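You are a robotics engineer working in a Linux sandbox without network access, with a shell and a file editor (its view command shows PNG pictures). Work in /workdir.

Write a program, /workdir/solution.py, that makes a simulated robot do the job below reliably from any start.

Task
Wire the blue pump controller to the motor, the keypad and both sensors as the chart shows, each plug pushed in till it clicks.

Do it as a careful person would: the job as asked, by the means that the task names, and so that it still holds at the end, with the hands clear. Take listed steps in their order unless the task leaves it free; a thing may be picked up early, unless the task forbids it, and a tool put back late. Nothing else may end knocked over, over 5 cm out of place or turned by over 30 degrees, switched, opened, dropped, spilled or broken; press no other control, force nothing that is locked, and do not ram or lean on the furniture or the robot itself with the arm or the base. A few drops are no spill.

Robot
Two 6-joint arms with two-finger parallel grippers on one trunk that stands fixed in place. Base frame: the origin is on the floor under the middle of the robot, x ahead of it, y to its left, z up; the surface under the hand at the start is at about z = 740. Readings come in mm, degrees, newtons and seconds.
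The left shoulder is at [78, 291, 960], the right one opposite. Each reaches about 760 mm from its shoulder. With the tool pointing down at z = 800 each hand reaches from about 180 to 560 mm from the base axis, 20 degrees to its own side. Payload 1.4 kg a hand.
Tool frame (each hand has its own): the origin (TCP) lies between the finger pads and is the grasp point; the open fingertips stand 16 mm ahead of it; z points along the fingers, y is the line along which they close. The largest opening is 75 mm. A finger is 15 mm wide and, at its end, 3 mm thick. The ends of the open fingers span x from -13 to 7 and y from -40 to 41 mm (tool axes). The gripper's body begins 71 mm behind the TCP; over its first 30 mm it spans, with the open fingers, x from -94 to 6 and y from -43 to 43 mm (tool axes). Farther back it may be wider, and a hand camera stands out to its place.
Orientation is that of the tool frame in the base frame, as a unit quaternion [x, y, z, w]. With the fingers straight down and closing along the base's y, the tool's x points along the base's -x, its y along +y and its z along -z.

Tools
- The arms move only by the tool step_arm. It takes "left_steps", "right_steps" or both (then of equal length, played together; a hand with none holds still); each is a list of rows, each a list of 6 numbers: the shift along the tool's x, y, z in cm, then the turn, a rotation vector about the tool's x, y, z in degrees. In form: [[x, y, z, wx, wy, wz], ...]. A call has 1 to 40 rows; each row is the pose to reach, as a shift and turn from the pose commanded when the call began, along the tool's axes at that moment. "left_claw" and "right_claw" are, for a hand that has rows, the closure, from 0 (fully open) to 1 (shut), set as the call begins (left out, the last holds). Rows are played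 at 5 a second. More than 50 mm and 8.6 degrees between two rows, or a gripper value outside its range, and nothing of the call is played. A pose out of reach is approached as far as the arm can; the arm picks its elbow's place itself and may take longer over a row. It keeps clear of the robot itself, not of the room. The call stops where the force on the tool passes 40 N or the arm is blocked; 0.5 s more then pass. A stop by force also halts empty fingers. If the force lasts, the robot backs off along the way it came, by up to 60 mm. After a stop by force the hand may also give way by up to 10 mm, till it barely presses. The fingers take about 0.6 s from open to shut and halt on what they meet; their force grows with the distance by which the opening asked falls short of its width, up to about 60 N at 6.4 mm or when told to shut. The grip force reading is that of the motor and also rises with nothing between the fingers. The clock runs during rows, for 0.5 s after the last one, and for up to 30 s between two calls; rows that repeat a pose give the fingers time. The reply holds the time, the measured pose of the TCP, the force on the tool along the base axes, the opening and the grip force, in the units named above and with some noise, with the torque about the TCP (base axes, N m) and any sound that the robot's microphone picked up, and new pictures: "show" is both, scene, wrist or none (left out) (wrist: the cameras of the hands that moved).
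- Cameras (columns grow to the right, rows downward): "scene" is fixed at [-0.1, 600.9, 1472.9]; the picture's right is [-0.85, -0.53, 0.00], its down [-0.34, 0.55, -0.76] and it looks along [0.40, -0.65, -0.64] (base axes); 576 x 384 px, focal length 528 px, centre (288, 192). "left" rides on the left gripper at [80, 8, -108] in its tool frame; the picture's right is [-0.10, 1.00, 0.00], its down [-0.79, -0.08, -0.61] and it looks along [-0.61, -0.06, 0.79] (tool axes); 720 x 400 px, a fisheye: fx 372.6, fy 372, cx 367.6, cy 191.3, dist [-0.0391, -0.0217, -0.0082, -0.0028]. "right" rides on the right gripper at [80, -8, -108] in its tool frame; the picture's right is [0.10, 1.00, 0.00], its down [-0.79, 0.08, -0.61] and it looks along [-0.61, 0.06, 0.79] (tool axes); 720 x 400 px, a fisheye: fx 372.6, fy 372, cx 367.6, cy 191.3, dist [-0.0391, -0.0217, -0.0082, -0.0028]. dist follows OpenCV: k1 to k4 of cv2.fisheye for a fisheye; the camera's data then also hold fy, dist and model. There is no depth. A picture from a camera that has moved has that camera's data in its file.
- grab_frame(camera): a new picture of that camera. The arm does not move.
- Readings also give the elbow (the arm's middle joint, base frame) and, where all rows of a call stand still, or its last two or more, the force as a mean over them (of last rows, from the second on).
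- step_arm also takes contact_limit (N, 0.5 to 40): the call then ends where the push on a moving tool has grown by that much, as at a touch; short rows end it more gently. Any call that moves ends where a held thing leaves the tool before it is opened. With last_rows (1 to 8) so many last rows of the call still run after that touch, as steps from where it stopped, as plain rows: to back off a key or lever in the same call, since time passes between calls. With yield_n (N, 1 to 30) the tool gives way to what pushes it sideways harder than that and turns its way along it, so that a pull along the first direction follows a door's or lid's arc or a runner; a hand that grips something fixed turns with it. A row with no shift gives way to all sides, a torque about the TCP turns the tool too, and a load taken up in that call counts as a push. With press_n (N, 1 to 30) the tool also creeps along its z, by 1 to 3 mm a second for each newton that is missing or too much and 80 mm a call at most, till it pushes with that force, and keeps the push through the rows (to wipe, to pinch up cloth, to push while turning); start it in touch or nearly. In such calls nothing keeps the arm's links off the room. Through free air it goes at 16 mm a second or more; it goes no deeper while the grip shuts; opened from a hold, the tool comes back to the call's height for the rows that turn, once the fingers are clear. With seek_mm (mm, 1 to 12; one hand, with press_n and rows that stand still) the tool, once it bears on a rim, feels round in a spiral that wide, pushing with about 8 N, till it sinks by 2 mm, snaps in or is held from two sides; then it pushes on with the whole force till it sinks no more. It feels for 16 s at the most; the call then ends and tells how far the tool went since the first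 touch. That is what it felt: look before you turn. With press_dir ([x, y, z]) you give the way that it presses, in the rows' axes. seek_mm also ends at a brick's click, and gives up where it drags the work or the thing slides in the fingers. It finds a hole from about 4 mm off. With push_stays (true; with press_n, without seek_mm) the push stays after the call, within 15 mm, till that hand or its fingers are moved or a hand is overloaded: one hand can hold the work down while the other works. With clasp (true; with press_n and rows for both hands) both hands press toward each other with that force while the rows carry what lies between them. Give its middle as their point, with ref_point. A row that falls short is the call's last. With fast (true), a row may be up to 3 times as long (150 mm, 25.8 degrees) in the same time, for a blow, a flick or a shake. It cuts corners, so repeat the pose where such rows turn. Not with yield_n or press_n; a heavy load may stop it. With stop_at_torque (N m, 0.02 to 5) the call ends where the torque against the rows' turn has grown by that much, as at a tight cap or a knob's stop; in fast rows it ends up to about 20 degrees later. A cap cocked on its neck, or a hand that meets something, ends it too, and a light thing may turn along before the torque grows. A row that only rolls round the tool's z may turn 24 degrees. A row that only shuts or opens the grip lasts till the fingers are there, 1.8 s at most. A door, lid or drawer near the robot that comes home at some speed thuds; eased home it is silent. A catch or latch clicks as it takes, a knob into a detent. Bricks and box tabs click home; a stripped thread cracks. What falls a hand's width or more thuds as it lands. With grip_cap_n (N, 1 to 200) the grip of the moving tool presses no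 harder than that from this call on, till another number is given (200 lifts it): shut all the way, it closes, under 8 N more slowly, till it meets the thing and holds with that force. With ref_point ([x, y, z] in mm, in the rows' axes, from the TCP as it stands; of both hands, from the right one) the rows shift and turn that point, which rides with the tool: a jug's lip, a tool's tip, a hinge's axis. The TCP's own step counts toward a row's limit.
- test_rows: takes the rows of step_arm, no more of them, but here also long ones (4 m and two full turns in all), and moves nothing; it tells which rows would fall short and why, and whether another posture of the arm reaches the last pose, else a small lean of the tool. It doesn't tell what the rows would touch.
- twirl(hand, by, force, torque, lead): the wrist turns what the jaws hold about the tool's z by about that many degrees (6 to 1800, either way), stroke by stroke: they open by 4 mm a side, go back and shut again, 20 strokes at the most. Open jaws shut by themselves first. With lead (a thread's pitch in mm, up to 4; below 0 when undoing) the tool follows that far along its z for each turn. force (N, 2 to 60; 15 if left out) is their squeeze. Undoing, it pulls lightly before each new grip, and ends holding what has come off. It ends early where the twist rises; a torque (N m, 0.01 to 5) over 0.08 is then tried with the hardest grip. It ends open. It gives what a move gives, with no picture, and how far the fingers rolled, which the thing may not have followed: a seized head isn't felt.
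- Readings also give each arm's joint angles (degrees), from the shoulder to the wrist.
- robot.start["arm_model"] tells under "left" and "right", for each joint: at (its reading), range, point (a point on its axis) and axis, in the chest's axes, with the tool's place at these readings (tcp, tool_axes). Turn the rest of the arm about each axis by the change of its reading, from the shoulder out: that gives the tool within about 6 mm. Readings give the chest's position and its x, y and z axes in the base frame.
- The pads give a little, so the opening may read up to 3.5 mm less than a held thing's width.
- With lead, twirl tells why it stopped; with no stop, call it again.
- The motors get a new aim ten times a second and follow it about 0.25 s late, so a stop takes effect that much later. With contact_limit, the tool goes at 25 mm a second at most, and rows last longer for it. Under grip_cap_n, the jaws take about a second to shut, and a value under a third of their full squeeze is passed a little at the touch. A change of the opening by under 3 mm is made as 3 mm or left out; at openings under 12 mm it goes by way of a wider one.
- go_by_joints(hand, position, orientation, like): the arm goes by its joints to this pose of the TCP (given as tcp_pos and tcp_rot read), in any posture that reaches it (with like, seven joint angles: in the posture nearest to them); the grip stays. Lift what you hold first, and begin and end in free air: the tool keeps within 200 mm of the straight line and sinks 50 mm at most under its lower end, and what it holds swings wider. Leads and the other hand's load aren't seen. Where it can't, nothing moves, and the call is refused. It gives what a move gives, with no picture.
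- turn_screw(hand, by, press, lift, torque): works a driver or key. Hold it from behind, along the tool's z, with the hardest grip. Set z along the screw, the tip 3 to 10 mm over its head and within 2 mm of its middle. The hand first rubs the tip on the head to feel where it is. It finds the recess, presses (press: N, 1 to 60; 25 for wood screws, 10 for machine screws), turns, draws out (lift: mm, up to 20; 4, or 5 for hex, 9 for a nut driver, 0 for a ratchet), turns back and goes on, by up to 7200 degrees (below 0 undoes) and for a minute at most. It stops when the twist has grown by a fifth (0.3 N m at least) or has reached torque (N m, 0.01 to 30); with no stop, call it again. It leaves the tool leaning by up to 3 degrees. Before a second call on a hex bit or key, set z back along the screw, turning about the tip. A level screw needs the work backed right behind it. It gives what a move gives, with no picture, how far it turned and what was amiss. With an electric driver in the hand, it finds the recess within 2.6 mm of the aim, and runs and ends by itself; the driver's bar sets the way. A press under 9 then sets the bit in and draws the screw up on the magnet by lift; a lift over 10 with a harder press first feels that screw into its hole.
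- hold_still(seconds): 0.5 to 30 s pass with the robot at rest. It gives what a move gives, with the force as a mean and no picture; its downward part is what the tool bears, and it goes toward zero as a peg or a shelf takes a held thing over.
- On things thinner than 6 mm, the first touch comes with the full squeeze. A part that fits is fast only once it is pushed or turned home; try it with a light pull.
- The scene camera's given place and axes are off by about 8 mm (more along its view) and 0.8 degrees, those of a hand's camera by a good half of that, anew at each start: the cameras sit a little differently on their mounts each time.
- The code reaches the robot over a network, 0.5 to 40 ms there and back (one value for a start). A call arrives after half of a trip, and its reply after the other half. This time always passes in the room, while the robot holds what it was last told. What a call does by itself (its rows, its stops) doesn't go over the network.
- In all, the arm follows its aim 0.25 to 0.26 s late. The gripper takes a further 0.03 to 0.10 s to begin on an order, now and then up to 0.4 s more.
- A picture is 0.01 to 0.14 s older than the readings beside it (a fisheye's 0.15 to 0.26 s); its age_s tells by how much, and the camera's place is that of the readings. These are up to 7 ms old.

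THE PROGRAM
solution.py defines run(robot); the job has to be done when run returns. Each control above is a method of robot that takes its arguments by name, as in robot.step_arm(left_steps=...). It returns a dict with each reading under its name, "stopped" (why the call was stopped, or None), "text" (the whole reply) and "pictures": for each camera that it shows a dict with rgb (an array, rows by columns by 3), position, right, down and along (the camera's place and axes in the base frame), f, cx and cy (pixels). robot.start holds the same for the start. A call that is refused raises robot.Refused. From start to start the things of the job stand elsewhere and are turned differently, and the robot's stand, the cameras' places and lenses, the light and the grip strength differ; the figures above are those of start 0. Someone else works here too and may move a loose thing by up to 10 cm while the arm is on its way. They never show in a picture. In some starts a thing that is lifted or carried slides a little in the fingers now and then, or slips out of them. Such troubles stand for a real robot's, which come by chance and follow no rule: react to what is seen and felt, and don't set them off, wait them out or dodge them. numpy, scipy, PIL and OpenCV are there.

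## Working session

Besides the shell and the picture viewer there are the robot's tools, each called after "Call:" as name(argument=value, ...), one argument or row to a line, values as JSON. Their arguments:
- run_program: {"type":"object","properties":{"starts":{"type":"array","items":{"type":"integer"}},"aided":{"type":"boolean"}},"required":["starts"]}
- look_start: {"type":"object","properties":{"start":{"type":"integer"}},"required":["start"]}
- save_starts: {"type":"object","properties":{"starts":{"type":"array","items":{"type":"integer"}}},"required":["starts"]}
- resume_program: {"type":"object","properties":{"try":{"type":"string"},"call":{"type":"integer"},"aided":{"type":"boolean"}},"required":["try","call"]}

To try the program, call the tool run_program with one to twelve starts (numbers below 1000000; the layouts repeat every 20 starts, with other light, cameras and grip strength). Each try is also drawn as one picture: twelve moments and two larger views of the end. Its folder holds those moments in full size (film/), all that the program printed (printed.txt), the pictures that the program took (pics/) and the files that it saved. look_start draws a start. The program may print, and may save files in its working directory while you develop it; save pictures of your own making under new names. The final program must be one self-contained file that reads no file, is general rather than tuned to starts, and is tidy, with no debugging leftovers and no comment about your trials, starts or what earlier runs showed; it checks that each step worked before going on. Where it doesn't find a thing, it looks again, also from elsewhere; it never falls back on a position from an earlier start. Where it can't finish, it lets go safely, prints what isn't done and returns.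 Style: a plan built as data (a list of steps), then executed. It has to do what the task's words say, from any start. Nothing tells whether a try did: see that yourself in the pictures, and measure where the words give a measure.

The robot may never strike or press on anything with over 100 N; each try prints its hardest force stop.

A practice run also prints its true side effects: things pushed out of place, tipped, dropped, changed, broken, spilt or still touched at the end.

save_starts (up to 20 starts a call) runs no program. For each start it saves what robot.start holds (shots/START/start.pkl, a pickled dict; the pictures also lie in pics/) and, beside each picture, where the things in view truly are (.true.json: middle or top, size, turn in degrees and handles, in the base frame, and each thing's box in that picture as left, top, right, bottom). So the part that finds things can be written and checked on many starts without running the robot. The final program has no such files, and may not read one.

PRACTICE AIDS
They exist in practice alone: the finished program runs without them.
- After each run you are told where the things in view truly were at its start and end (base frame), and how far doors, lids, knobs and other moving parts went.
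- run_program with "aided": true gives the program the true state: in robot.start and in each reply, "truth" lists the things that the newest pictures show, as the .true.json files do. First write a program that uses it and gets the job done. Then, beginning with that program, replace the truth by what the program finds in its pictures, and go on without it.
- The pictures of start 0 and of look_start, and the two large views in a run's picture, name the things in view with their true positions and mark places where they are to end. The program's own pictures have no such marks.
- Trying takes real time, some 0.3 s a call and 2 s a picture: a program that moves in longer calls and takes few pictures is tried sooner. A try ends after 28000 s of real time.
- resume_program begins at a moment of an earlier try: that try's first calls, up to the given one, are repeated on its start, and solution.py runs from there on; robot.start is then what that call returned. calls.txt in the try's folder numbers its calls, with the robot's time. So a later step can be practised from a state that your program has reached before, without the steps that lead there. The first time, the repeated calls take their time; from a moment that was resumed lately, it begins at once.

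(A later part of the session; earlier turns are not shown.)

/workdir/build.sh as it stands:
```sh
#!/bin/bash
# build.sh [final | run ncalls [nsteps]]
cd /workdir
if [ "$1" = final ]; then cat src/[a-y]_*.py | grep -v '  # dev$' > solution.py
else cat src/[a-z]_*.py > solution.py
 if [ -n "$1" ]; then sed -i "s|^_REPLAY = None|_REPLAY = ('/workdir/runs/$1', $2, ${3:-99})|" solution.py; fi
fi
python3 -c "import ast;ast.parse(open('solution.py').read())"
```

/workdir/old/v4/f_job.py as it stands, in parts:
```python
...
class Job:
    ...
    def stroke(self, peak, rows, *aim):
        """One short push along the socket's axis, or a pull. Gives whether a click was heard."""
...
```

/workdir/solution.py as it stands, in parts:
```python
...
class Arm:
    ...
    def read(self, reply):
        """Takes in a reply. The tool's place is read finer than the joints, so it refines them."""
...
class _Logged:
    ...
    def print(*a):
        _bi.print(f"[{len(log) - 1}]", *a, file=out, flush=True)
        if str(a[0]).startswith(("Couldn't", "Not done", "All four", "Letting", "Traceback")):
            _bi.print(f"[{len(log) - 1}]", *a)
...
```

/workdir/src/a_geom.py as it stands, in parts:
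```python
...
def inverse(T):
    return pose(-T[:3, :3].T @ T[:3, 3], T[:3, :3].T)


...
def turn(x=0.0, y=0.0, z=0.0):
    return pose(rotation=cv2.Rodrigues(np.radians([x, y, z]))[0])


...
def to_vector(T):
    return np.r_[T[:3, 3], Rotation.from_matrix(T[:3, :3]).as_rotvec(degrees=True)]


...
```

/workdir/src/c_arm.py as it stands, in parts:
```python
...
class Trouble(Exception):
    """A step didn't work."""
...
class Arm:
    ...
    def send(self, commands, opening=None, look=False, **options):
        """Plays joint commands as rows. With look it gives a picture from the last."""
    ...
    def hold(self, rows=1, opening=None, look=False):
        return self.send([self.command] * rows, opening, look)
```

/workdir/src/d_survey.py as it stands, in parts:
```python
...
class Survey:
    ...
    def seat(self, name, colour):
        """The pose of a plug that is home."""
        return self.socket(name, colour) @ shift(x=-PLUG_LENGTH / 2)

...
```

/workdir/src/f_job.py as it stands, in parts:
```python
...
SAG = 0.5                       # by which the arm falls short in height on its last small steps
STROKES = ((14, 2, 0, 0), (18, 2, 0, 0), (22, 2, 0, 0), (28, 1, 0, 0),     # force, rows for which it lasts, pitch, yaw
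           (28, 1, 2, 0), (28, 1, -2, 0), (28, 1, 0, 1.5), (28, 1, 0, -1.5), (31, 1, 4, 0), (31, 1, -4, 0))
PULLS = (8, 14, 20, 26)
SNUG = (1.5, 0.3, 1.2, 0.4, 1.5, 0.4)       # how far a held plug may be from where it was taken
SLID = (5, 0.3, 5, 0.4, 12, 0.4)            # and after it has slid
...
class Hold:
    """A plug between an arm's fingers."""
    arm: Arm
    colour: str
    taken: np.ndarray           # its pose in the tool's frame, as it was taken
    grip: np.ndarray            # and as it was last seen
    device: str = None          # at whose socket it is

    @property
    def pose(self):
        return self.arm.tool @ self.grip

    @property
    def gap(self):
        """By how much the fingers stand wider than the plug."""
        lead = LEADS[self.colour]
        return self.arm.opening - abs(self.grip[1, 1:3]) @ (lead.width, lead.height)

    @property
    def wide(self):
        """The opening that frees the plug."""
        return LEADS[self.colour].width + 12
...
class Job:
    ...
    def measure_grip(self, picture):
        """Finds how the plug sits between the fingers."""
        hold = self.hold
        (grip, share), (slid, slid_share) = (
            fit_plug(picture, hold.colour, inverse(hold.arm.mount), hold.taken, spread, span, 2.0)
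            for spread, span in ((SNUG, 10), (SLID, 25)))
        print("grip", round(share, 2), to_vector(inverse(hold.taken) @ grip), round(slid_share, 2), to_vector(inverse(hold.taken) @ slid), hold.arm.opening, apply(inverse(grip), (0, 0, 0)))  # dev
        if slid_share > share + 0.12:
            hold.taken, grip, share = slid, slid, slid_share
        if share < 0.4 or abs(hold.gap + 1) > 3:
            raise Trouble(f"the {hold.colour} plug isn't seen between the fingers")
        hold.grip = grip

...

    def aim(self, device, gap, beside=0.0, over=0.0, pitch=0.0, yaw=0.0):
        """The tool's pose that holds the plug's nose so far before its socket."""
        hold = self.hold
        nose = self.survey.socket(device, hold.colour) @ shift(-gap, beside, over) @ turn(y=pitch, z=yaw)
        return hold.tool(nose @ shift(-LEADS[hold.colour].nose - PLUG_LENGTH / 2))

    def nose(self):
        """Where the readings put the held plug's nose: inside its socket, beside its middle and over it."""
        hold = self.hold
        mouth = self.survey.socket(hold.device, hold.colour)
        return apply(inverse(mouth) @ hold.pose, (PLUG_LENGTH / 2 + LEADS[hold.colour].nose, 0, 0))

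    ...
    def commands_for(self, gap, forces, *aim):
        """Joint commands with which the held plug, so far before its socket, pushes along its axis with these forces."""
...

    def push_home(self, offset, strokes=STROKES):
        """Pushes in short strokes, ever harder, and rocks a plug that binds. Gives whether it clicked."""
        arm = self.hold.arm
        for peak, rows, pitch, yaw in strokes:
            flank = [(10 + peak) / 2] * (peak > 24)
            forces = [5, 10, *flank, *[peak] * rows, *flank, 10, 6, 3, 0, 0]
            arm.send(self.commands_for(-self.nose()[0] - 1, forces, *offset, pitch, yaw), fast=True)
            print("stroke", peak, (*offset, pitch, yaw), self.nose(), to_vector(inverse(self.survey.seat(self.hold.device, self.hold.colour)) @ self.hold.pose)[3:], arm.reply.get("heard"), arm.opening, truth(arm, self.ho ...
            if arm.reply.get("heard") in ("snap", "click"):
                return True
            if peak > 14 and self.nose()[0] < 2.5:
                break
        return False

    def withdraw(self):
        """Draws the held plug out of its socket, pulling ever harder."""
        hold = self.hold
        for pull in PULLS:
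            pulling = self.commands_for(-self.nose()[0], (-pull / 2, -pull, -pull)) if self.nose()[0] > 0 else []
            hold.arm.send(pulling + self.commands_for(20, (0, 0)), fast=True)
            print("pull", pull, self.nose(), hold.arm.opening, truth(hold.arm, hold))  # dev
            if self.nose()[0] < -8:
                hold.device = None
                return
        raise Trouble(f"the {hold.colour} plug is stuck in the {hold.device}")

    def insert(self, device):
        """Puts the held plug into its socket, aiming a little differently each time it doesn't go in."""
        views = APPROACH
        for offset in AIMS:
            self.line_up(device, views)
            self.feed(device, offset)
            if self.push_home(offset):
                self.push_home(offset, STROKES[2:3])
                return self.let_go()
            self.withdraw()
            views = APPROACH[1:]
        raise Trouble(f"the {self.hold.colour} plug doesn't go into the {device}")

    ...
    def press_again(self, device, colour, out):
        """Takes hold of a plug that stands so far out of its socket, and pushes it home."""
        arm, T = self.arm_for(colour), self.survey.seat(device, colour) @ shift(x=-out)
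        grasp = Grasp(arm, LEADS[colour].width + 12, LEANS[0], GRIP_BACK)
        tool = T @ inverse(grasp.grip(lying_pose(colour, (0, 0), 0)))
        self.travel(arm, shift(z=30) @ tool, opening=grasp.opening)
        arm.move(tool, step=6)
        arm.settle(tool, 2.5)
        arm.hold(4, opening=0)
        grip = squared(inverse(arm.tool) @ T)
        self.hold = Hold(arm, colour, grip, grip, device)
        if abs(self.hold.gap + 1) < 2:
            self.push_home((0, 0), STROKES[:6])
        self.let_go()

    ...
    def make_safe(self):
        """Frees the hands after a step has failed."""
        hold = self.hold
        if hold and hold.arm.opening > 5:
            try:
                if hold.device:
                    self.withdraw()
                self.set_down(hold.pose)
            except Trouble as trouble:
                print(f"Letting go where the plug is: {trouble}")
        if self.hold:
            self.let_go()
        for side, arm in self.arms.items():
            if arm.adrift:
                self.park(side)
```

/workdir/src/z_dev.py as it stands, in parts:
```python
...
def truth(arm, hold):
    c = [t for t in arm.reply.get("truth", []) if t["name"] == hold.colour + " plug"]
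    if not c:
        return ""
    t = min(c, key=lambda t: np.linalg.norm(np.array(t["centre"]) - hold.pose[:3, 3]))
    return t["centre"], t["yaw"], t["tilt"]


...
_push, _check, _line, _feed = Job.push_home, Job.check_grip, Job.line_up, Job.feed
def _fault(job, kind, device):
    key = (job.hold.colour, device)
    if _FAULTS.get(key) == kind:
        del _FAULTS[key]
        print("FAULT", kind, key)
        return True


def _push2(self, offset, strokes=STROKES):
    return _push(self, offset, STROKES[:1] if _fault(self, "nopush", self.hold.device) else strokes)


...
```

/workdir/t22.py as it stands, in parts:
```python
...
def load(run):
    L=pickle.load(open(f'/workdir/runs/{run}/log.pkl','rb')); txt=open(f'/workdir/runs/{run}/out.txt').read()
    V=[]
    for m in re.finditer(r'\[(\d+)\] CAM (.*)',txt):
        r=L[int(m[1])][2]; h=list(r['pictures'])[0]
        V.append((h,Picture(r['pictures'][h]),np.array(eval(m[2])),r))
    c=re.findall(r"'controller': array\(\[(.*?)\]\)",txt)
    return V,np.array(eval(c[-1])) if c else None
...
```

View /workdir/tmp/pv.png

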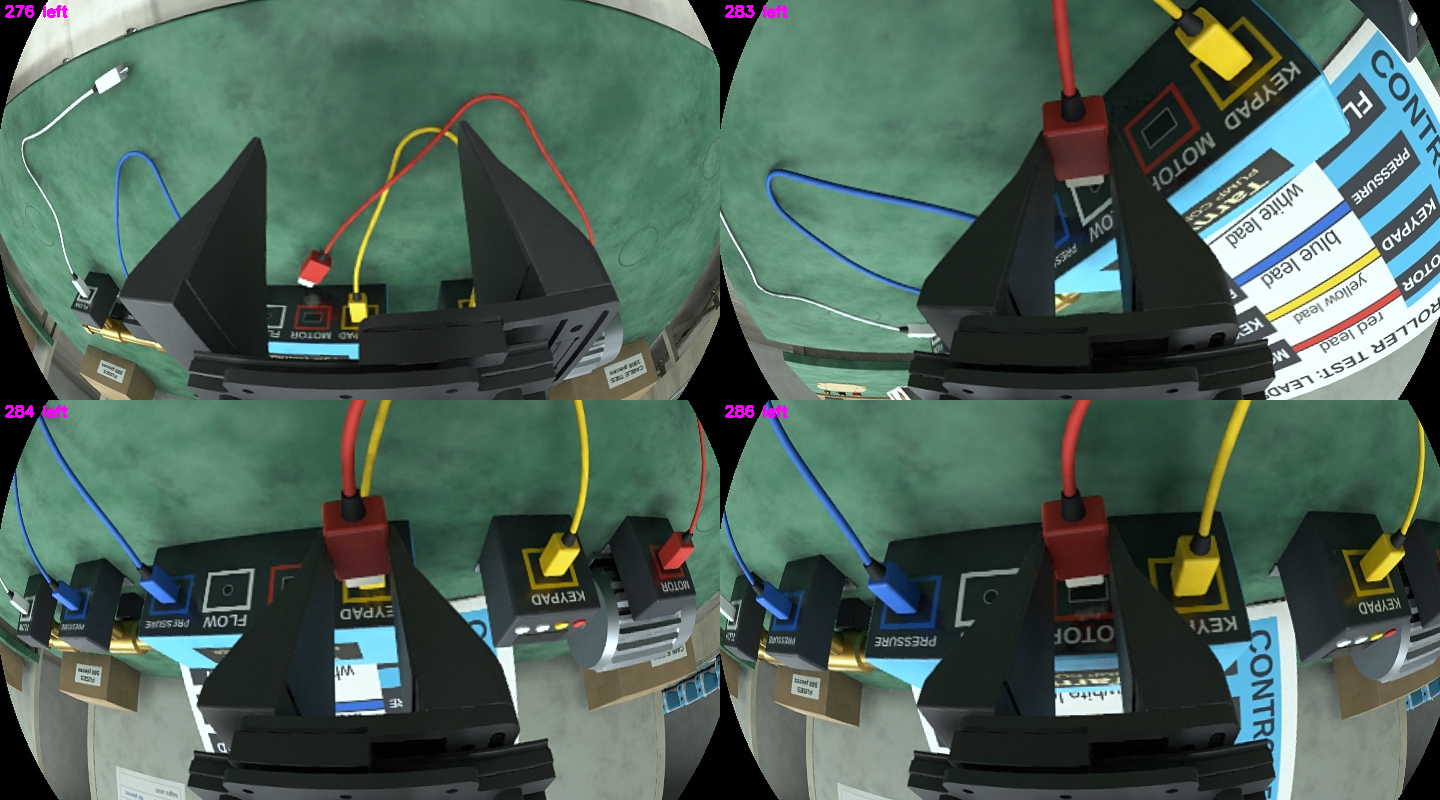

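```bash
cd /workdir; cat > t35.py <<'E'
# replays a run with its own code, refitting each grip with a free roll and yaw
import sys,pickle,numpy as np,io
run=sys.argv[1]; colours=sys.argv[2].split(',')
folder='/workdir/runs/'+run
log=pickle.load(open(folder+'/log.pkl','rb'))
class R:
    Refused=KeyError
    start,n=log[0][2],0
    def __getattr__(self,name):
        def call(**k):
            R.n+=1
            return log[R.n][2]
        return call
g={'__name__':'__main__'}
exec(open(folder+'/solution.py').read(),g)
g['print']=lambda *a:None; g['dump']=lambda *a:None
np.set_printoptions(precision=2,suppress=True,linewidth=200)
J=g['Job']; mg=J.measure_grip
def m2(self,picture):
    h=self.hold
    if h.colour in colours:
        T,sh=g['fit_plug'](picture,h.colour,g['inverse'](h.arm.mount),h.taken,(3,1,3,6,4,3),10,1.0)
        t=g['truth'](h.arm,h); c=[x for x in h.arm.reply.get('truth',[]) if x['name']==h.colour+' plug' and t and x['centre']==t[0]]
        print(R.n,h.colour,round(sh,2),g['to_vector'](g['inverse'](h.taken)@T),h.arm.opening,c[0]['foot_top_z'] if c else '',t)
    mg(self,picture)
J.measure_grip=m2
g['_run'](R())
E
python3 t35.py 030_start20 red & python3 t35.py 030_start21 red > tmp/o21.txt; wait; echo; cat tmp/o21.txt
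```

```text
64 red 0.89 [-0.34  0.06  0.7   1.15 -0.98 -0.69] 21.1 [802.0, 818.0] ([366.0, 102.0, 810.0], 176.0, 90)
65 red 0.85 [-0.44  0.08  0.77  1.44 -0.98 -0.82] 21.1 [802.0, 818.0] ([450.0, 308.0, 810.0], -91.0, 90)
76 red 0.82 [-0.1  -0.12  1.37 -0.17 -1.55 -0.18] 21.0 [801.0, 819.0] ([391.0, 390.0, 810.0], -72.0, 92)
77 red 0.89 [ 0.72 -0.26  0.99  0.36 -2.19 -0.04] 21.0 [799.0, 815.0] ([449.0, 311.0, 807.0], -89.0, 90)
78 red 0.82 [ 0.27 -0.23  1.13  0.39 -1.77 -0.19] 21.0 [787.0, 803.0] ([479.0, 358.0, 795.0], -89.0, 90)
79 red 0.86 [-0.35 -0.2   1.47 -0.05 -1.3  -0.71] 21.0 [777.0, 793.0] ([501.0, 360.0, 785.0], -89.0, 91)
251 red 0.94 [ 1.11 -0.19  0.23  0.63 -0.47  0.13] 21.0 [803.0, 819.0] ([323.0, 114.0, 811.0], -171.0, 90)
252 red 0.8 [-0.04 -0.01  0.67 -0.09  0.83 -0.16] 21.0 [799.0, 815.0] ([450.0, 122.0, 807.0], -91.0, 90)
253 red 0.9 [ 0.52 -0.17  0.48  0.89  0.11 -0.54] 21.0 [786.0, 803.0] ([482.0, 74.0, 795.0], -90.0, 91)
254 red 0.82 [ 0.63 -0.2   0.41  0.98  0.15 -0.58] 21.0 [776.0, 792.0] ([500.0, 74.0, 784.0], -90.0, 91)
272 red 0.0 [0. 0. 0. 0. 0. 0.] 0.0 [740.0, 757.0] ([505.0, 78.0, 748.0], -123.0, 89)
283 red 0.86 [ 2.65 -0.52  1.12 -4.44 -3.43 -1.13] 21.1 [788.0, 808.0] ([494.0, 63.0, 798.0], -136.0, 89)
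284 red 0.8 [ 2.61 -0.55  1.1  -4.02 -3.14 -1.02] 21.1 [804.0, 823.0] ([455.0, 122.0, 814.0], -91.0, 92)
285 red 0.81 [ 2.6  -0.57  1.11 -4.31 -3.12 -1.12] 21.1 [787.0, 806.0] ([482.0, 74.0, 796.0], -91.0, 91)
286 red 0.82 [ 2.27 -0.59  1.33 -4.38 -2.93 -1.4 ] 21.1 [775.0, 794.0] ([499.0, 74.0, 785.0], -91.0, 91)
295 red 0.81 [ 2.6  -0.55  1.04 -3.74 -2.9  -0.97] 21.0 [787.0, 805.0] ([483.0, 73.0, 796.0], -90.0, 91)
296 red 0.82 [ 2.32 -0.57  1.25 -4.   -2.69 -1.19] 21.0 [776.0, 794.0] ([501.0, 73.0, 785.0], -90.0, 92)
305 red 0.85 [ 2.65 -0.57  0.99 -3.39 -2.87 -1.12] 21.0 [784.0, 802.0] ([480.0, 74.0, 793.0], -90.0, 91)
306 red 0.83 [ 2.35 -0.56  1.19 -3.48 -2.61 -1.23] 21.0 [776.0, 795.0] ([501.0, 74.0, 786.0], -90.0, 91)
316 red 0.86 [ 2.59 -0.54  0.99 -3.02 -2.65 -0.96] 21.0 [789.0, 807.0] ([483.0, 73.0, 798.0], -90.0, 91)
317 red 0.81 [ 2.51 -0.55  1.05 -3.08 -2.62 -1.1 ] 21.0 [777.0, 795.0] ([502.0, 72.0, 786.0], -90.0, 92)

58 red 0.9 [ 2.19 -0.23 -0.06 -0.03 -0.33 -0.29] 21.1 [802.0, 818.0] ([346.0, 222.0, 810.0], -147.0, 90)
59 red 0.89 [ 1.65 -0.17  0.17  0.21 -0.12 -0.42] 21.1 [800.0, 816.0] ([451.0, 309.0, 808.0], -89.0, 90)
70 red 0.88 [-0.38  0.02  0.42  0.18  0.5  -0.69] 21.1 [803.0, 819.0] ([450.0, 308.0, 811.0], -105.0, 90)
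71 red 0.89 [ 0.22 -0.07  0.23  0.61  0.04 -0.82] 21.1 [801.0, 817.0] ([450.0, 308.0, 809.0], -90.0, 90)
72 red 0.87 [ 0.11 -0.07  0.21  0.93  0.46 -0.86] 21.1 [788.0, 804.0] ([480.0, 359.0, 796.0], -90.0, 90)
73 red 0.88 [-0.27 -0.03  0.4   0.49  0.7  -1.05] 21.1 [777.0, 794.0] ([502.0, 358.0, 786.0], -91.0, 91)
254 red 0.95 [ 0.77 -0.21 -0.09  0.29 -0.17 -0.61] 21.1 [803.0, 819.0] ([313.0, 199.0, 811.0], -161.0, 90)
255 red 0.87 [-0.35 -0.06  0.26  0.47  1.14 -0.97] 21.1 [800.0, 816.0] ([451.0, 123.0, 808.0], -90.0, 90)
256 red 0.87 [-0.58 -0.05  0.37  0.47  0.7  -0.98] 21.1 [787.0, 804.0] ([481.0, 73.0, 796.0], -90.0, 91)
257 red 0.88 [-1.08 -0.02  0.55  0.1   0.89 -1.31] 21.1 [776.0, 793.0] ([500.0, 74.0, 784.0], -90.0, 90)
275 red 0.2 [ 1.24  4.22 -0.74 -0.12  0.29  2.74] 0.0 [739.0, 759.0] ([497.0, 78.0, 749.0], -122.0, 86)
287 red 0.87 [ 1.13 -0.37  2.05 -3.87  0.43 -1.51] 21.5 [789.0, 810.0] ([489.0, 65.0, 800.0], -123.0, 89)
288 red 0.76 [-0.    0.06  2.53 -1.59  1.33 -0.38] 21.5 [805.0, 824.0] ([456.0, 123.0, 814.0], -91.0, 91)
289 red 0.85 [ 0.45 -0.33  2.38 -3.22  0.72 -1.49] 21.5 [788.0, 806.0] ([484.0, 74.0, 797.0], -91.0, 91)
290 red 0.81 [ 0.75 -0.28  2.19 -2.67  0.72 -1.16] 21.1 [776.0, 793.0] ([500.0, 75.0, 785.0], -91.0, 90)
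299 red 0.87 [ 0.62 -0.32  2.29 -2.56  0.56 -1.3 ] 21.1 [785.0, 802.0] ([482.0, 75.0, 794.0], -90.0, 90)
300 red 0.86 [ 0.51 -0.32  2.27 -2.59  0.41 -1.3 ] 21.1 [777.0, 794.0] ([501.0, 74.0, 786.0], -90.0, 91)
308 red 0.83 [ 0.62 -0.26  2.26 -1.96  0.69 -1.04] 21.1 [790.0, 807.0] ([482.0, 72.0, 799.0], -90.0, 90)
309 red 0.85 [ 0.63 -0.31  2.26 -2.18  0.62 -1.27] 21.1 [775.0, 793.0] ([501.0, 74.0, 784.0], -90.0, 91)
318 red 0.82 [ 0.63 -0.3   2.23 -2.18  0.3  -1.19] 21.1 [789.0, 806.0] ([483.0, 75.0, 797.0], -90.0, 90)
319 red 0.84 [-0.15 -0.01  2.63 -1.31  0.93 -0.78] 21.1 [777.0, 794.0] ([500.0, 77.0, 786.0], -90.0, 90)
328 red 0.83 [ 0.85 -0.31  2.15 -1.91  0.39 -1.2 ] 21.1 [788.0, 805.0] ([481.0, 75.0, 796.0], -90.0, 90)
329 red 0.81 [ 0.13 -0.03  2.48 -0.93  0.85 -0.78] 21.1 [776.0, 793.0] ([500.0, 76.0, 785.0], -90.0, 90)
```

```bash
cd /workdir; sed -e "s|T,sh=g\['fit_plug'\](picture,h.colour,g\['inverse'\](h.arm.mount),h.taken,(3,1,3,6,4,3),10,1.0)|F=[g['fit_plug'](picture,h.colour,g['inverse'](h.arm.mount),h.taken,sp,10,nz) for sp,nz in (((1.5,.6,1.2,6,1.5,.4),2.0),((1.5,.6,1.2,10,1.5,1),1.0),((1.5,.3,1.2,.4,1.5,.4),2.0))]|" -e "s|print(R.n,h.colour,round(sh,2),g\['to_vector'\](g\['inverse'\](h.taken)@T),|print(R.n,h.colour,*[f\"{sh:.2f} r{g['to_vector'](g['inverse'](h.taken)@T)[3]:5.1f} y{g['to_vector'](g['inverse'](h.taken)@T)[1]:5.2f} \|\" for T,sh in F],|" t35.py > t36.py; python3 t36.py 030_start22 red,yellow,blue,white > tmp/o22.txt & python3 t36.py 030_start20 red,yellow,blue,white > tmp/o20.txt; wait; cut -c1-130 tmp/o20.txt; echo; cut -c1-130 tmp/o22.txt; grep -h '\] pick' runs/030_start2[02]/out.txt | awk '$(NF-1)!=0 && $(NF-1)!="0.0"'
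```

```text
21 white 0.68 r -1.1 y-0.16 | 0.70 r -1.5 y-0.14 | 0.62 r -0.0 y-0.03 | 13.0 [800.0, 814.0] ([464.0, -75.0, 807.0], 6.0, 90)
22 white 0.65 r -1.2 y-0.25 | 0.73 r -0.2 y-0.14 | 0.66 r -0.0 y-0.11 | 13.1 [805.0, 821.0] ([452.0, -208.0, 813.0], -89.0, 91)
23 white 0.68 r -1.2 y-0.26 | 0.80 r  0.7 y-0.16 | 0.80 r  0.0 y-0.17 | 13.0 [789.0, 803.0] ([481.0, -258.0, 796.0], -89.0, 91)
24 white 0.87 r  0.3 y-0.13 | 0.87 r  0.7 y-0.08 | 0.87 r  0.0 y-0.12 | 13.0 [777.0, 791.0] ([501.0, -261.0, 784.0], -89.0, 90)
31 white 0.85 r  0.1 y-0.14 | 0.87 r  0.4 y-0.10 | 0.83 r  0.0 y-0.12 | 13.0 [790.0, 804.0] ([483.0, -260.0, 797.0], -89.0, 90)
32 white 0.85 r  0.3 y-0.12 | 0.85 r  0.7 y-0.08 | 0.85 r  0.0 y-0.11 | 13.0 [778.0, 792.0] ([501.0, -260.0, 785.0], -90.0, 90)
50 white 0.73 r -0.2 y-0.17 | 0.73 r -0.7 y-0.21 | 0.66 r -0.0 y-0.08 | 13.0 [797.0, 811.0] ([421.0, -90.0, 804.0], 6.0, 90)
64 red 0.91 r  1.5 y 0.02 | 0.89 r  1.3 y 0.04 | 0.91 r  0.1 y 0.07 | 21.1 [802.0, 818.0] ([366.0, 102.0, 810.0], 176.0, 90)
65 red 0.86 r  1.8 y 0.03 | 0.86 r  1.5 y 0.07 | 0.84 r  0.2 y 0.10 | 21.1 [802.0, 818.0] ([450.0, 308.0, 810.0], -91.0, 90)
76 red 0.84 r -0.1 y-0.13 | 0.85 r -0.2 y-0.12 | 0.84 r -0.0 y-0.12 | 21.0 [801.0, 819.0] ([391.0, 390.0, 810.0], -72.0, 92)
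77 red 0.88 r  0.2 y-0.22 | 0.88 r  0.2 y-0.23 | 0.85 r -0.0 y-0.16 | 21.0 [799.0, 815.0] ([449.0, 311.0, 807.0], -89.0, 90)
78 red 0.82 r  0.4 y-0.23 | 0.82 r  0.4 y-0.23 | 0.81 r  0.0 y-0.18 | 21.0 [787.0, 803.0] ([479.0, 358.0, 795.0], -89.0, 90)
79 red 0.84 r  0.3 y-0.24 | 0.88 r  0.1 y-0.21 | 0.82 r  0.0 y-0.20 | 21.0 [777.0, 793.0] ([501.0, 360.0, 785.0], -89.0, 91)
100 blue 0.93 r -0.0 y-0.10 | 0.93 r -0.0 y-0.09 | 0.93 r  0.0 y-0.09 | 13.0 [797.0, 811.0] ([462.0, 56.0, 804.0], -17.0, 90)
101 blue 0.85 r -0.4 y-0.15 | 0.87 r -0.3 y-0.15 | 0.85 r -0.0 y-0.12 | 13.1 [806.0, 820.0] ([452.0, -87.0, 813.0], -89.0, 90)
102 blue 0.77 r -2.0 y-0.25 | 0.84 r -2.1 y-0.26 | 0.81 r -0.0 y-0.10 | 13.0 [789.0, 804.0] ([480.0, -141.0, 797.0], -90.0, 90)
103 blue 0.87 r -0.1 y-0.12 | 0.88 r -0.1 y-0.13 | 0.85 r  0.0 y-0.10 | 13.0 [777.0, 791.0] ([498.0, -141.0, 784.0], -89.0, 90)
111 blue 0.81 r -0.2 y-0.11 | 0.83 r -1.5 y-0.26 | 0.81 r -0.0 y-0.09 | 13.0 [793.0, 807.0] ([481.0, -142.0, 800.0], -89.0, 90)
112 blue 0.83 r -0.4 y-0.08 | 0.88 r -2.4 y-0.20 | 0.83 r -0.0 y-0.06 | 13.0 [778.0, 793.0] ([500.0, -139.0, 785.0], -90.0, 90)
131 blue 0.91 r -0.5 y-0.00 | 0.88 r -2.4 y-0.11 | 0.91 r -0.0 y 0.01 | 13.0 [798.0, 812.0] ([412.0, 31.0, 805.0], -23.0, 89)
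132 blue 0.74 r -0.1 y-0.10 | 0.78 r -1.7 y-0.25 | 0.76 r -0.0 y-0.08 | 13.0 [803.0, 817.0] ([451.0, -69.0, 810.0], -89.0, 90)
135 blue 0.00 r  0.0 y 0.00 | 0.00 r  0.0 y 0.00 | 0.00 r  0.0 y 0.00 | 0.0 [740.0, 754.0] ([496.0, -63.0, 747.0], -65.0, 90)
144 blue 0.71 r -1.0 y-0.15 | 0.77 r -0.3 y 0.00 | 0.73 r -0.0 y-0.10 | 13.1 [800.0, 815.0] ([496.0, -63.0, 807.0], -65.0, 90)
145 blue 0.83 r -2.3 y-0.26 | 0.87 r -0.7 y-0.06 | 0.80 r -0.0 y-0.09 | 13.1 [803.0, 818.0] ([452.0, -73.0, 810.0], -89.0, 91)
146 blue 0.79 r -0.7 y-0.17 | 0.82 r -0.3 y-0.10 | 0.80 r -0.0 y-0.11 | 13.1 [789.0, 803.0] ([481.0, -22.0, 796.0], -89.0, 90)
147 blue 0.74 r -1.9 y-0.22 | 0.74 r -0.7 y-0.05 | 0.68 r -0.0 y-0.07 | 13.1 [779.0, 794.0] ([503.0, -19.0, 787.0], -89.0, 91)
166 yellow 0.72 r -0.1 y-0.30 | 0.76 r -0.3 y-0.32 | 0.69 r  0.0 y-0.22 | 15.2 [799.0, 814.0] ([465.0, 192.0, 807.0], -170.0, 90)
167 yellow 0.70 r -0.4 y-0.27 | 0.76 r -0.4 y-0.38 | 0.70 r -0.0 y-0.19 | 15.0 [805.0, 820.0] ([453.0, 188.0, 813.0], -90.0, 91)
168 yellow 0.60 r  0.1 y-0.37 | 0.81 r -0.3 y-0.38 | 0.61 r -0.0 y-0.31 | 15.0 [790.0, 804.0] ([482.0, 239.0, 797.0], -90.0, 90)
169 yellow 0.63 r -0.2 y-0.32 | 0.75 r -0.4 y-0.33 | 0.67 r  0.0 y-0.19 | 15.0 [778.0, 792.0] ([499.0, 241.0, 785.0], -90.0, 90)
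187 yellow 0.00 r  0.0 y 0.00 | 0.00 r  0.0 y 0.00 | 0.00 r  0.0 y 0.00 | 0.0 [740.0, 754.0] ([496.0, 235.0, 747.0], -98.0, 90)
198 yellow 0.72 r -1.0 y-0.39 | 0.84 r -1.1 y-0.39 | 0.72 r -0.1 y-0.34 | 15.0 [801.0, 815.0] ([494.0, 234.0, 808.0], -99.0, 90)
199 yellow 0.73 r -0.6 y-0.36 | 0.84 r -0.4 y-0.40 | 0.73 r -0.0 y-0.30 | 15.0 [803.0, 817.0] ([451.0, 189.0, 810.0], -90.0, 90)
200 yellow 0.70 r -0.6 y-0.38 | 0.81 r -0.7 y-0.39 | 0.72 r -0.0 y-0.33 | 15.0 [788.0, 803.0] ([481.0, 240.0, 796.0], -90.0, 90)
201 yellow 0.72 r -0.8 y-0.34 | 0.76 r -0.7 y-0.36 | 0.72 r -0.0 y-0.23 | 15.0 [777.0, 792.0] ([500.0, 239.0, 784.0], -90.0, 90)
219 yellow 0.77 r  1.6 y-0.26 | 0.89 r  1.0 y-0.28 | 0.76 r  0.1 y-0.19 | 15.0 [800.0, 815.0] ([456.0, 139.0, 808.0], -132.0, 90)
220 yellow 0.72 r  0.0 y-0.20 | 0.83 r  0.3 y-0.35 | 0.73 r -0.0 y-0.11 | 15.0 [806.0, 821.0] ([454.0, 171.0, 813.0], -91.0, 91)
231 yellow 0.64 r -1.5 y-0.38 | 0.86 r -1.8 y-0.39 | 0.69 r -0.1 y-0.36 | 15.0 [800.0, 815.0] ([494.0, 173.0, 808.0], -114.0, 89)
232 yellow 0.62 r -1.4 y-0.38 | 0.82 r -1.4 y-0.42 | 0.65 r -0.1 y-0.28 | 15.0 [806.0, 820.0] ([454.0, 170.0, 813.0], -89.0, 90)
233 yellow 0.62 r -1.5 y-0.35 | 0.74 r -1.2 y-0.34 | 0.64 r -0.1 y-0.33 | 15.0 [789.0, 803.0] ([482.0, 123.0, 796.0], -89.0, 90)
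234 yellow 0.61 r -1.6 y-0.32 | 0.79 r -1.8 y-0.36 | 0.64 r -0.1 y-0.30 | 15.0 [778.0, 792.0] ([500.0, 122.0, 785.0], -89.0, 90)
251 red 0.94 r  0.4 y-0.14 | 0.94 r  0.5 y-0.17 | 0.91 r  0.0 y-0.10 | 21.0 [803.0, 819.0] ([323.0, 114.0, 811.0], -171.0, 90)
252 red 0.80 r  0.2 y-0.09 | 0.80 r  0.1 y-0.06 | 0.81 r  0.0 y-0.03 | 21.0 [799.0, 815.0] ([450.0, 122.0, 807.0], -91.0, 90)
253 red 0.89 r  1.0 y-0.18 | 0.88 r  0.9 y-0.18 | 0.86 r  0.1 y-0.10 | 21.0 [786.0, 803.0] ([482.0, 74.0, 795.0], -90.0, 91)
254 red 0.82 r  1.0 y-0.19 | 0.82 r  0.9 y-0.18 | 0.81 r  0.1 y-0.14 | 21.0 [776.0, 792.0] ([500.0, 74.0, 784.0], -90.0, 91)
272 red 0.00 r  0.0 y 0.00 | 0.00 r  0.0 y 0.00 | 0.00 r  0.0 y 0.00 | 0.0 [740.0, 757.0] ([505.0, 78.0, 748.0], -123.0, 89)
283 red 0.78 r -3.0 y-0.26 | 0.85 r -4.2 y-0.46 | 0.71 r -0.2 y-0.05 | 21.1 [788.0, 808.0] ([494.0, 63.0, 798.0], -136.0, 89)
284 red 0.76 r -2.7 y-0.31 | 0.77 r -3.8 y-0.49 | 0.65 r -0.2 y-0.11 | 21.1 [804.0, 823.0] ([455.0, 122.0, 814.0], -91.0, 92)
285 red 0.75 r -3.0 y-0.32 | 0.80 r -4.1 y-0.51 | 0.70 r -0.2 y-0.11 | 21.1 [787.0, 806.0] ([482.0, 74.0, 796.0], -91.0, 91)
286 red 0.75 r -2.8 y-0.33 | 0.79 r -4.1 y-0.53 | 0.64 r -0.2 y-0.12 | 21.1 [775.0, 794.0] ([499.0, 74.0, 785.0], -91.0, 91)
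295 red 0.76 r -2.5 y-0.31 | 0.80 r -3.5 y-0.49 | 0.66 r -0.2 y-0.13 | 21.0 [787.0, 805.0] ([483.0, 73.0, 796.0], -90.0, 91)
296 red 0.77 r -2.6 y-0.32 | 0.82 r -3.8 y-0.52 | 0.70 r -0.2 y-0.13 | 21.0 [776.0, 794.0] ([501.0, 73.0, 785.0], -90.0, 92)
305 red 0.79 r -2.1 y-0.32 | 0.82 r -3.2 y-0.52 | 0.78 r -0.2 y-0.15 | 21.0 [784.0, 802.0] ([480.0, 74.0, 793.0], -90.0, 91)
306 red 0.77 r -2.0 y-0.31 | 0.80 r -3.3 y-0.49 | 0.73 r -0.2 y-0.14 | 21.0 [776.0, 795.0] ([501.0, 74.0, 786.0], -90.0, 91)
316 red 0.80 r -1.7 y-0.31 | 0.82 r -2.8 y-0.46 | 0.77 r -0.2 y-0.16 | 21.0 [789.0, 807.0] ([483.0, 73.0, 798.0], -90.0, 91)
317 red 0.73 r -1.7 y-0.31 | 0.79 r -2.9 y-0.48 | 0.72 r -0.2 y-0.15 | 21.0 [777.0, 795.0] ([502.0, 72.0, 786.0], -90.0, 92)
338 white 0.79 r -0.9 y-0.06 | 0.75 r -1.0 y-0.06 | 0.78 r -0.0 y-0.02 | 13.0 [802.0, 817.0] ([281.0, -75.0, 809.0], 10.0, 90)
339 white 0.71 r -0.4 y-0.06 | 0.73 r -0.3 y-0.06 | 0.71 r -0.0 y-0.04 | 13.0 [800.0, 814.0] ([450.0, -24.0, 807.0], -89.0, 90)
340 white 0.87 r -0.1 y-0.08 | 0.88 r -0.1 y-0.08 | 0.88 r -0.0 y-0.06 | 13.0 [790.0, 805.0] ([482.0, 25.0, 797.0], -90.0, 89)
341 white 0.89 r -0.0 y-0.08 | 0.89 r -0.0 y-0.08 | 0.89 r  0.0 y-0.07 | 13.0 [780.0, 795.0] ([501.0, 28.0, 788.0], -90.0, 90)
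359 white 0.00 r  0.0 y 0.00 | 0.00 r  0.0 y 0.00 | 0.00 r  0.0 y 0.00 | 0.0 [739.0, 759.0] ([503.0, 21.0, 749.0], -54.0, 83)
370 white 0.64 r  0.3 y 0.05 | 0.78 r -3.6 y-0.05 | 0.64 r  0.0 y 0.03 | 13.1 [793.0, 814.0] ([491.0, 33.0, 803.0], -54.0, 86)
371 white 0.57 r  0.5 y 0.02 | 0.55 r -1.5 y-0.19 | 0.57 r  0.0 y-0.01 | 13.0 [802.0, 819.0] ([450.0, -23.0, 810.0], -90.0, 87)
372 white 0.68 r -3.8 y 0.01 | 0.78 r -4.0 y-0.02 | 0.60 r -0.0 y 0.09 | 13.0 [787.0, 806.0] ([480.0, 24.0, 797.0], -90.0, 85)
373 white 0.79 r  0.1 y-0.07 | 0.79 r -0.1 y-0.11 | 0.79 r  0.0 y-0.06 | 13.0 [775.0, 790.0] ([498.0, 23.0, 783.0], -90.0, 89)

21 white 0.52 r  1.5 y 0.65 | 0.57 r  1.6 y 0.74 | 0.53 r  0.0 y 0.38 | 13.1 [796.0, 810.0] ([353.0, 96.0, 803.0], 13.0, 90)
22 white 0.66 r -1.6 y 0.37 | 0.69 r -1.6 y 0.45 | 0.63 r -0.0 y 0.18 | 13.1 [804.0, 818.0] ([451.0, -157.0, 811.0], -89.0, 90)
23 white 0.71 r -1.8 y 0.39 | 0.83 r -1.8 y 0.42 | 0.71 r -0.0 y 0.20 | 13.1 [788.0, 802.0] ([479.0, -211.0, 795.0], -90.0, 89)
24 white 0.71 r -1.7 y 0.39 | 0.79 r -1.8 y 0.45 | 0.68 r  0.0 y 0.19 | 13.1 [779.0, 793.0] ([499.0, -209.0, 786.0], -90.0, 90)
31 white 0.64 r -1.5 y 0.41 | 0.69 r -1.5 y 0.48 | 0.68 r  0.0 y 0.23 | 13.0 [788.0, 803.0] ([481.0, -211.0, 796.0], -89.0, 90)
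32 white 0.60 r -1.4 y 0.46 | 0.71 r -1.3 y 0.51 | 0.63 r -0.0 y 0.28 | 13.0 [777.0, 792.0] ([498.0, -210.0, 785.0], -90.0, 90)
54 red 0.89 r  1.4 y 0.32 | 0.89 r  0.9 y 0.17 | 0.86 r  0.1 y 0.24 | 21.2 [800.0, 816.0] ([376.0, 173.0, 808.0], 162.0, 90)
55 red 0.85 r  0.8 y 0.39 | 0.92 r  0.4 y 0.16 | 0.86 r  0.1 y 0.30 | 21.3 [801.0, 817.0] ([452.0, 358.0, 809.0], -92.0, 90)
66 red 0.82 r  0.1 y-0.02 | 0.83 r -0.4 y-0.11 | 0.82 r  0.0 y-0.02 | 21.1 [802.0, 818.0] ([388.0, 428.0, 810.0], -90.0, 90)
67 red 0.90 r -0.2 y 0.03 | 0.90 r -0.3 y-0.01 | 0.90 r -0.0 y 0.03 | 21.1 [800.0, 816.0] ([449.0, 361.0, 808.0], -90.0, 90)
68 red 0.88 r -0.4 y 0.02 | 0.88 r -0.8 y-0.08 | 0.86 r -0.0 y 0.02 | 21.1 [788.0, 804.0] ([482.0, 410.0, 796.0], -89.0, 90)
69 red 0.88 r -0.2 y 0.02 | 0.89 r -0.6 y-0.08 | 0.88 r -0.0 y 0.02 | 21.1 [775.0, 791.0] ([498.0, 408.0, 783.0], -90.0, 90)
92 blue 0.69 r  0.4 y 0.67 | 0.83 r  1.0 y 0.77 | 0.66 r  0.0 y 0.46 | 13.1 [796.0, 811.0] ([480.0, 30.0, 803.0], -1.0, 90)
93 blue 0.66 r -2.2 y 0.53 | 0.81 r -2.5 y 0.54 | 0.66 r -0.0 y 0.29 | 13.1 [805.0, 819.0] ([451.0, -39.0, 812.0], -89.0, 90)
94 blue 0.62 r -1.9 y 0.47 | 0.76 r -2.7 y 0.50 | 0.63 r -0.0 y 0.25 | 13.1 [790.0, 804.0] ([479.0, -90.0, 797.0], -90.0, 90)
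95 blue 0.67 r -2.3 y 0.41 | 0.72 r -2.4 y 0.48 | 0.67 r -0.0 y 0.21 | 13.1 [779.0, 794.0] ([501.0, -89.0, 786.0], -89.0, 91)
103 blue 0.43 r -2.1 y 0.54 | 0.67 r -3.9 y 0.65 | 0.47 r -0.0 y 0.31 | 13.1 [794.0, 809.0] ([480.0, -92.0, 801.0], -89.0, 90)
104 blue 0.62 r -1.1 y 0.42 | 0.79 r -2.1 y 0.54 | 0.66 r -0.0 y 0.24 | 13.1 [780.0, 795.0] ([500.0, -90.0, 787.0], -90.0, 91)
122 blue 0.65 r -0.7 y 0.41 | 0.75 r -2.7 y 0.65 | 0.68 r -0.0 y 0.19 | 13.1 [796.0, 811.0] ([427.0, 23.0, 803.0], -37.0, 90)
123 blue 0.60 r -2.8 y 0.50 | 0.72 r -4.0 y 0.63 | 0.51 r -0.0 y 0.18 | 13.1 [802.0, 816.0] ([452.0, -20.0, 809.0], -89.0, 91)
126 blue 0.00 r  0.0 y 0.00 | 0.00 r  0.0 y 0.00 | 0.00 r  0.0 y 0.00 | 0.0 [740.0, 754.0] ([494.0, -19.0, 747.0], -66.0, 90)
135 blue 0.49 r  1.0 y 0.33 | 0.63 r -0.3 y 0.67 | 0.51 r  0.0 y 0.22 | 13.1 [798.0, 812.0] ([494.0, -19.0, 805.0], -66.0, 90)
136 blue 0.49 r -1.7 y 0.57 | 0.62 r -3.0 y 0.74 | 0.49 r -0.0 y 0.24 | 13.1 [799.0, 814.0] ([450.0, -24.0, 807.0], -90.0, 89)
137 blue 0.61 r -0.2 y 0.36 | 0.70 r -0.4 y 0.58 | 0.65 r  0.0 y 0.19 | 13.0 [789.0, 803.0] ([482.0, 26.0, 796.0], -90.0, 90)
138 blue 0.65 r -1.2 y 0.42 | 0.70 r -1.7 y 0.63 | 0.63 r -0.0 y 0.19 | 13.0 [779.0, 793.0] ([501.0, 30.0, 786.0], -90.0, 91)
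159 yellow 0.90 r  0.8 y 0.08 | 0.90 r  0.7 y 0.07 | 0.92 r  0.0 y 0.04 | 15.1 [795.0, 809.0] ([471.0, 129.0, 802.0], 172.0, 90)
160 yellow 0.82 r  0.9 y 0.08 | 0.88 r  0.3 y-0.02 | 0.83 r  0.0 y 0.04 | 15.1 [806.0, 821.0] ([451.0, 240.0, 813.0], -91.0, 91)
161 yellow 0.88 r  1.2 y 0.12 | 0.88 r  0.7 y 0.05 | 0.80 r  0.0 y 0.08 | 15.1 [789.0, 804.0] ([481.0, 288.0, 797.0], -90.0, 90)
162 yellow 0.78 r  1.2 y 0.11 | 0.87 r  0.7 y 0.02 | 0.74 r  0.0 y 0.05 | 15.1 [777.0, 792.0] ([499.0, 290.0, 785.0], -91.0, 90)
180 yellow 0.00 r  0.0 y 0.00 | 0.00 r  0.0 y 0.00 | 0.00 r  0.0 y 0.00 | 0.0 [740.0, 754.0] ([498.0, 285.0, 747.0], -95.0, 90)
189 yellow 0.70 r -0.0 y 0.03 | 0.74 r -0.7 y-0.02 | 0.70 r -0.0 y 0.03 | 15.1 [801.0, 815.0] ([499.0, 285.0, 808.0], -95.0, 90)
190 yellow 0.81 r  0.7 y-0.00 | 0.86 r  0.0 y-0.11 | 0.78 r  0.0 y-0.03 | 15.1 [805.0, 822.0] ([456.0, 238.0, 814.0], -90.0, 88)
191 yellow 0.82 r  0.8 y-0.00 | 0.87 r  0.1 y-0.10 | 0.80 r  0.0 y-0.03 | 15.1 [789.0, 803.0] ([482.0, 290.0, 796.0], -90.0, 90)
192 yellow 0.76 r  0.9 y 0.08 | 0.81 r  0.3 y-0.02 | 0.78 r  0.0 y 0.04 | 15.0 [775.0, 791.0] ([500.0, 291.0, 783.0], -90.0, 91)
210 yellow 0.87 r  1.3 y 0.21 | 0.92 r  0.5 y 0.06 | 0.80 r  0.0 y 0.15 | 15.2 [801.0, 815.0] ([420.0, 147.0, 808.0], -151.0, 90)
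211 yellow 0.82 r  0.8 y 0.32 | 0.80 r  0.6 y 0.16 | 0.83 r  0.0 y 0.28 | 15.2 [802.0, 816.0] ([452.0, 221.0, 809.0], -91.0, 90)
222 yellow 0.91 r  0.5 y 0.02 | 0.91 r  0.1 y-0.05 | 0.90 r  0.0 y 0.00 | 15.0 [800.0, 816.0] ([464.0, 210.0, 808.0], -126.0, 91)
223 yellow 0.83 r  0.2 y 0.02 | 0.84 r -0.3 y-0.06 | 0.83 r  0.0 y 0.01 | 15.0 [805.0, 819.0] ([453.0, 222.0, 812.0], -90.0, 91)
224 yellow 0.81 r  0.4 y 0.04 | 0.86 r -0.4 y-0.08 | 0.81 r  0.0 y 0.02 | 15.0 [789.0, 803.0] ([482.0, 172.0, 796.0], -90.0, 90)
225 yellow 0.83 r  0.6 y 0.06 | 0.86 r  0.1 y-0.03 | 0.79 r  0.0 y 0.03 | 15.0 [778.0, 792.0] ([500.0, 173.0, 785.0], -90.0, 90)
243 red 0.95 r  0.2 y 0.05 | 0.95 r -0.1 y-0.01 | 0.95 r  0.0 y 0.04 | 21.1 [804.0, 820.0] ([334.0, 219.0, 812.0], -155.0, 90)
244 red 0.88 r  0.3 y 0.18 | 0.89 r  0.2 y 0.15 | 0.89 r  0.0 y 0.15 | 21.1 [798.0, 815.0] ([450.0, 174.0, 807.0], -91.0, 89)
245 red 0.86 r  0.7 y 0.11 | 0.83 r  0.3 y-0.04 | 0.86 r  0.1 y 0.10 | 21.1 [786.0, 802.0] ([481.0, 126.0, 794.0], -90.0, 90)
246 red 0.88 r  0.6 y 0.14 | 0.90 r  0.2 y 0.04 | 0.86 r  0.0 y 0.11 | 21.1 [776.0, 792.0] ([499.0, 125.0, 784.0], -90.0, 90)
264 red 0.12 r -3.9 y 1.06 | 0.21 r -6.5 y 1.80 | 0.00 r  0.0 y 0.00 | 0.0 [740.0, 757.0] ([500.0, 125.0, 748.0], -125.0, 89)
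278 red 0.74 r -2.4 y-0.11 | 0.84 r -2.9 y-0.24 | 0.72 r -0.2 y-0.03 | 21.2 [793.0, 813.0] ([492.0, 112.0, 803.0], -125.0, 91)
279 red 0.67 r -2.1 y-0.12 | 0.74 r -2.6 y-0.21 | 0.60 r -0.1 y-0.06 | 21.2 [801.0, 819.0] ([454.0, 174.0, 810.0], -90.0, 92)
280 red 0.81 r -2.1 y-0.07 | 0.82 r -2.4 y-0.12 | 0.78 r -0.2 y 0.01 | 21.2 [787.0, 804.0] ([480.0, 126.0, 796.0], -90.0, 90)
281 red 0.88 r -1.8 y-0.07 | 0.86 r -2.3 y-0.14 | 0.82 r -0.1 y-0.00 | 21.2 [777.0, 794.0] ([499.0, 125.0, 786.0], -90.0, 90)
303 white 0.66 r -0.6 y 0.44 | 0.72 r -0.8 y 0.55 | 0.66 r -0.0 y 0.28 | 13.1 [796.0, 811.0] ([313.0, 54.0, 804.0], -3.0, 91)
304 white 0.61 r -1.7 y 0.31 | 0.67 r -2.3 y 0.50 | 0.63 r -0.0 y 0.14 | 13.1 [802.0, 816.0] ([450.0, 26.0, 809.0], -89.0, 90)
305 white 0.69 r -1.8 y 0.34 | 0.72 r -2.0 y 0.40 | 0.69 r -0.0 y 0.17 | 13.1 [788.0, 803.0] ([481.0, 74.0, 796.0], -89.0, 90)
306 white 0.66 r -1.1 y 0.26 | 0.71 r -1.9 y 0.44 | 0.66 r -0.0 y 0.18 | 13.1 [780.0, 794.0] ([499.0, 76.0, 787.0], -89.0, 90)
324 white 0.00 r  0.0 y 0.00 | 0.00 r  0.0 y 0.00 | 0.00 r  0.0 y 0.00 | 0.0 [740.0, 756.0] ([500.0, 73.0, 748.0], -55.0, 87)
336 white 0.58 r  1.0 y 0.17 | 0.67 r  1.4 y 0.12 | 0.62 r  0.0 y 0.16 | 12.9 [790.0, 808.0] ([489.0, 84.0, 799.0], -54.0, 91)
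337 white 0.73 r  0.5 y 0.18 | 0.71 r -0.7 y 0.33 | 0.69 r  0.0 y 0.15 | 12.9 [800.0, 815.0] ([449.0, 24.0, 808.0], -89.0, 90)
338 white 0.67 r  0.7 y 0.17 | 0.69 r -0.7 y 0.33 | 0.69 r  0.0 y 0.14 | 12.9 [790.0, 804.0] ([482.0, 75.0, 797.0], -89.0, 90)
339 white 0.71 r  0.4 y 0.18 | 0.73 r -0.9 y 0.33 | 0.67 r  0.0 y 0.13 | 12.9 [780.0, 795.0] ([502.0, 78.0, 787.0], -89.0, 90)
[277] pick red [503.66  69.53 748.  ] -34 left 46.60766922526503 26 8.0 15.0 -12
[364] pick white [503.55  13.61 747.  ] 35 right 24.0 30 8.0 -15.0 0
[269] pick red [506.94 101.73 748.  ] -38 left 42.0 26 8.0 15.0 0
[329] pick white [506.96  50.63 747.  ] 32 right 24.0 40 8.0 -15.0 0
```

```bash
cd /workdir; python3 - <<'E'
p='src/f_job.py'; s=open(p).read()
def rep(a,b,c=1):
    global s
    assert s.count(a)==c,(a,s.count(a))
    s=s.replace(a,b)
a=s.index('STROKES = (('); b=s.index('PULLS =')
s=s[:a]+'''ENTRIES = ((14, 0), (18, 0), (18, 5), (18, -5))         # force and roll of the pushes that get the nose in
STROKES = ((18, 0, 0), (22, 0, 0), (28, 0, 0),          # force, pitch and yaw of those that get the plug home
           (28, 2, 0), (28, -2, 0), (28, 0, 1.5), (28, 0, -1.5), (31, 4, 0), (31, -4, 0))
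'''+s[b:]
rep('''    def aim(self, device, gap, beside=0.0, over=0.0, pitch=0.0, yaw=0.0):''','''    def aim(self, device, gap, beside=0.0, over=0.0, roll=0.0, pitch=0.0, yaw=0.0):''')
rep('''@ turn(y=pitch, z=yaw)''','''@ turn(roll, pitch, yaw)''')
a=s.index('    def push_home('); b=s.index('    def withdraw(')
s=s[:a]+'''    def stroke(self, peak, *aim):
        """One short push along the socket's axis. Gives whether a click was heard."""
        arm, crest = self.hold.arm, [peak] * 2 if peak < 24 else [peak / 2 + 5, peak, peak / 2 + 5]
        arm.send(self.commands_for(-self.nose()[0] - 1, [5, 10, *crest, 10, 6, 3, 0, 0], *aim), fast=True)
        print("stroke", peak, aim, self.nose(), to_vector(inverse(self.survey.seat(self.hold.device, self.hold.colour)) @ self.hold.pose)[3:], arm.reply.get("heard"), arm.opening, truth(arm, self.hold))  # dev
        return arm.reply.get("heard") in ("snap", "click")

    def push_home(self, offset):
        """Pushes ever harder. It twists a plug that catches at the socket's mouth and rocks one that binds
        inside. Gives whether it clicked."""
        for peak, roll in ENTRIES:
            if self.stroke(peak, *offset, roll):
                return True
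            if self.nose()[0] > 3.5:
                return any(self.stroke(force, *offset, roll, *tilt) for force, *tilt in STROKES)
        return False

'''+s[b:]
rep('''                self.push_home(offset, STROKES[2:3])
''','''                self.stroke(SEATING, *offset)
''')
rep('''        if abs(self.hold.gap + 1) < 2:
            self.push_home((0, 0), STROKES[:6])
''','''        for force, *tilt in STROKES[:5] if abs(self.hold.gap + 1) < 2 else ():
            if self.stroke(force, 0, 0, 0, *tilt):
                break
''')
rep('''PULLS = (8, 14, 20, 26)
''','''SEATING = 22                    # force of the push that follows the click
PULLS = (8, 14, 20, 26)
''')
open(p,'w').write(s)
p='src/z_dev.py'; s=open(p).read()
rep('''def _push2(self, offset, strokes=STROKES):
    return _push(self, offset, STROKES[:1] if _fault(self, "nopush", self.hold.device) else strokes)
''','''def _push2(self, offset):
    return self.stroke(14, *offset) if _fault(self, "nopush", self.hold.device) else _push(self, offset)
''')
open(p,'w').write(s)
E
grep -n "def feed" -A14 src/f_job.py; ./build.sh 030_start21 275 1
```

```text
419:    def feed(self, device, offset):
420-        """Slides the plug's nose up to its socket, and lightly against it."""
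421-        hold = self.hold
422-        hold.device = device
423-        for gap in (6, 3, 0, -3, -3, -3):
424-            hold.arm.move(shift(z=SAG) @ self.aim(device, gap, *offset), step=3)
425-            depth, astray = self.nose()[0], np.linalg.norm(self.nose()[1:] - offset)
426-            print("feed", gap, self.nose(), to_vector(inverse(self.survey.seat(device, hold.colour)) @ hold.pose)[3:], truth(hold.arm, hold))  # dev
427-            if gap < 0 and (astray < 1 or depth > 2):
428-                break
429-        if astray > 5:
430-            raise Trouble(f"the {hold.colour} plug is pulled aside")
431-
432-    def commands_for(self, gap, forces, *aim):
433-        """Joint commands with which the held plug, so far before its socket, pushes along its axis with these forces."""
```

```bash
cd /workdir; python3 - <<'E'
p='src/f_job.py'; s=open(p).read()
def rep(a,b,c=1):
    global s
    assert s.count(a)==c,(a,s.count(a))
    s=s.replace(a,b)
rep('''        if astray > 5:
            raise Trouble(f"the {hold.colour} plug is pulled aside")
''','''        if astray > 5 or hold.is_lost:
            raise Trouble(f"the {hold.colour} plug hasn't got to its socket")
''')
rep('''    @property
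    def wide(self):''','''    @property
    def is_lost(self):
        return self.gap < -4

    @property
    def wide(self):''')
rep('''        if share < 0.4 or abs(hold.gap + 1) > 3:''','''        if share < 0.4 or hold.is_lost or hold.gap > 2:''')
rep('''        if hold and hold.arm.opening > 5:''','''        if hold and not hold.is_lost:''')
open(p,'w').write(s)
E
./build.sh 030_start21 275 1
```

```text
(no output)
```

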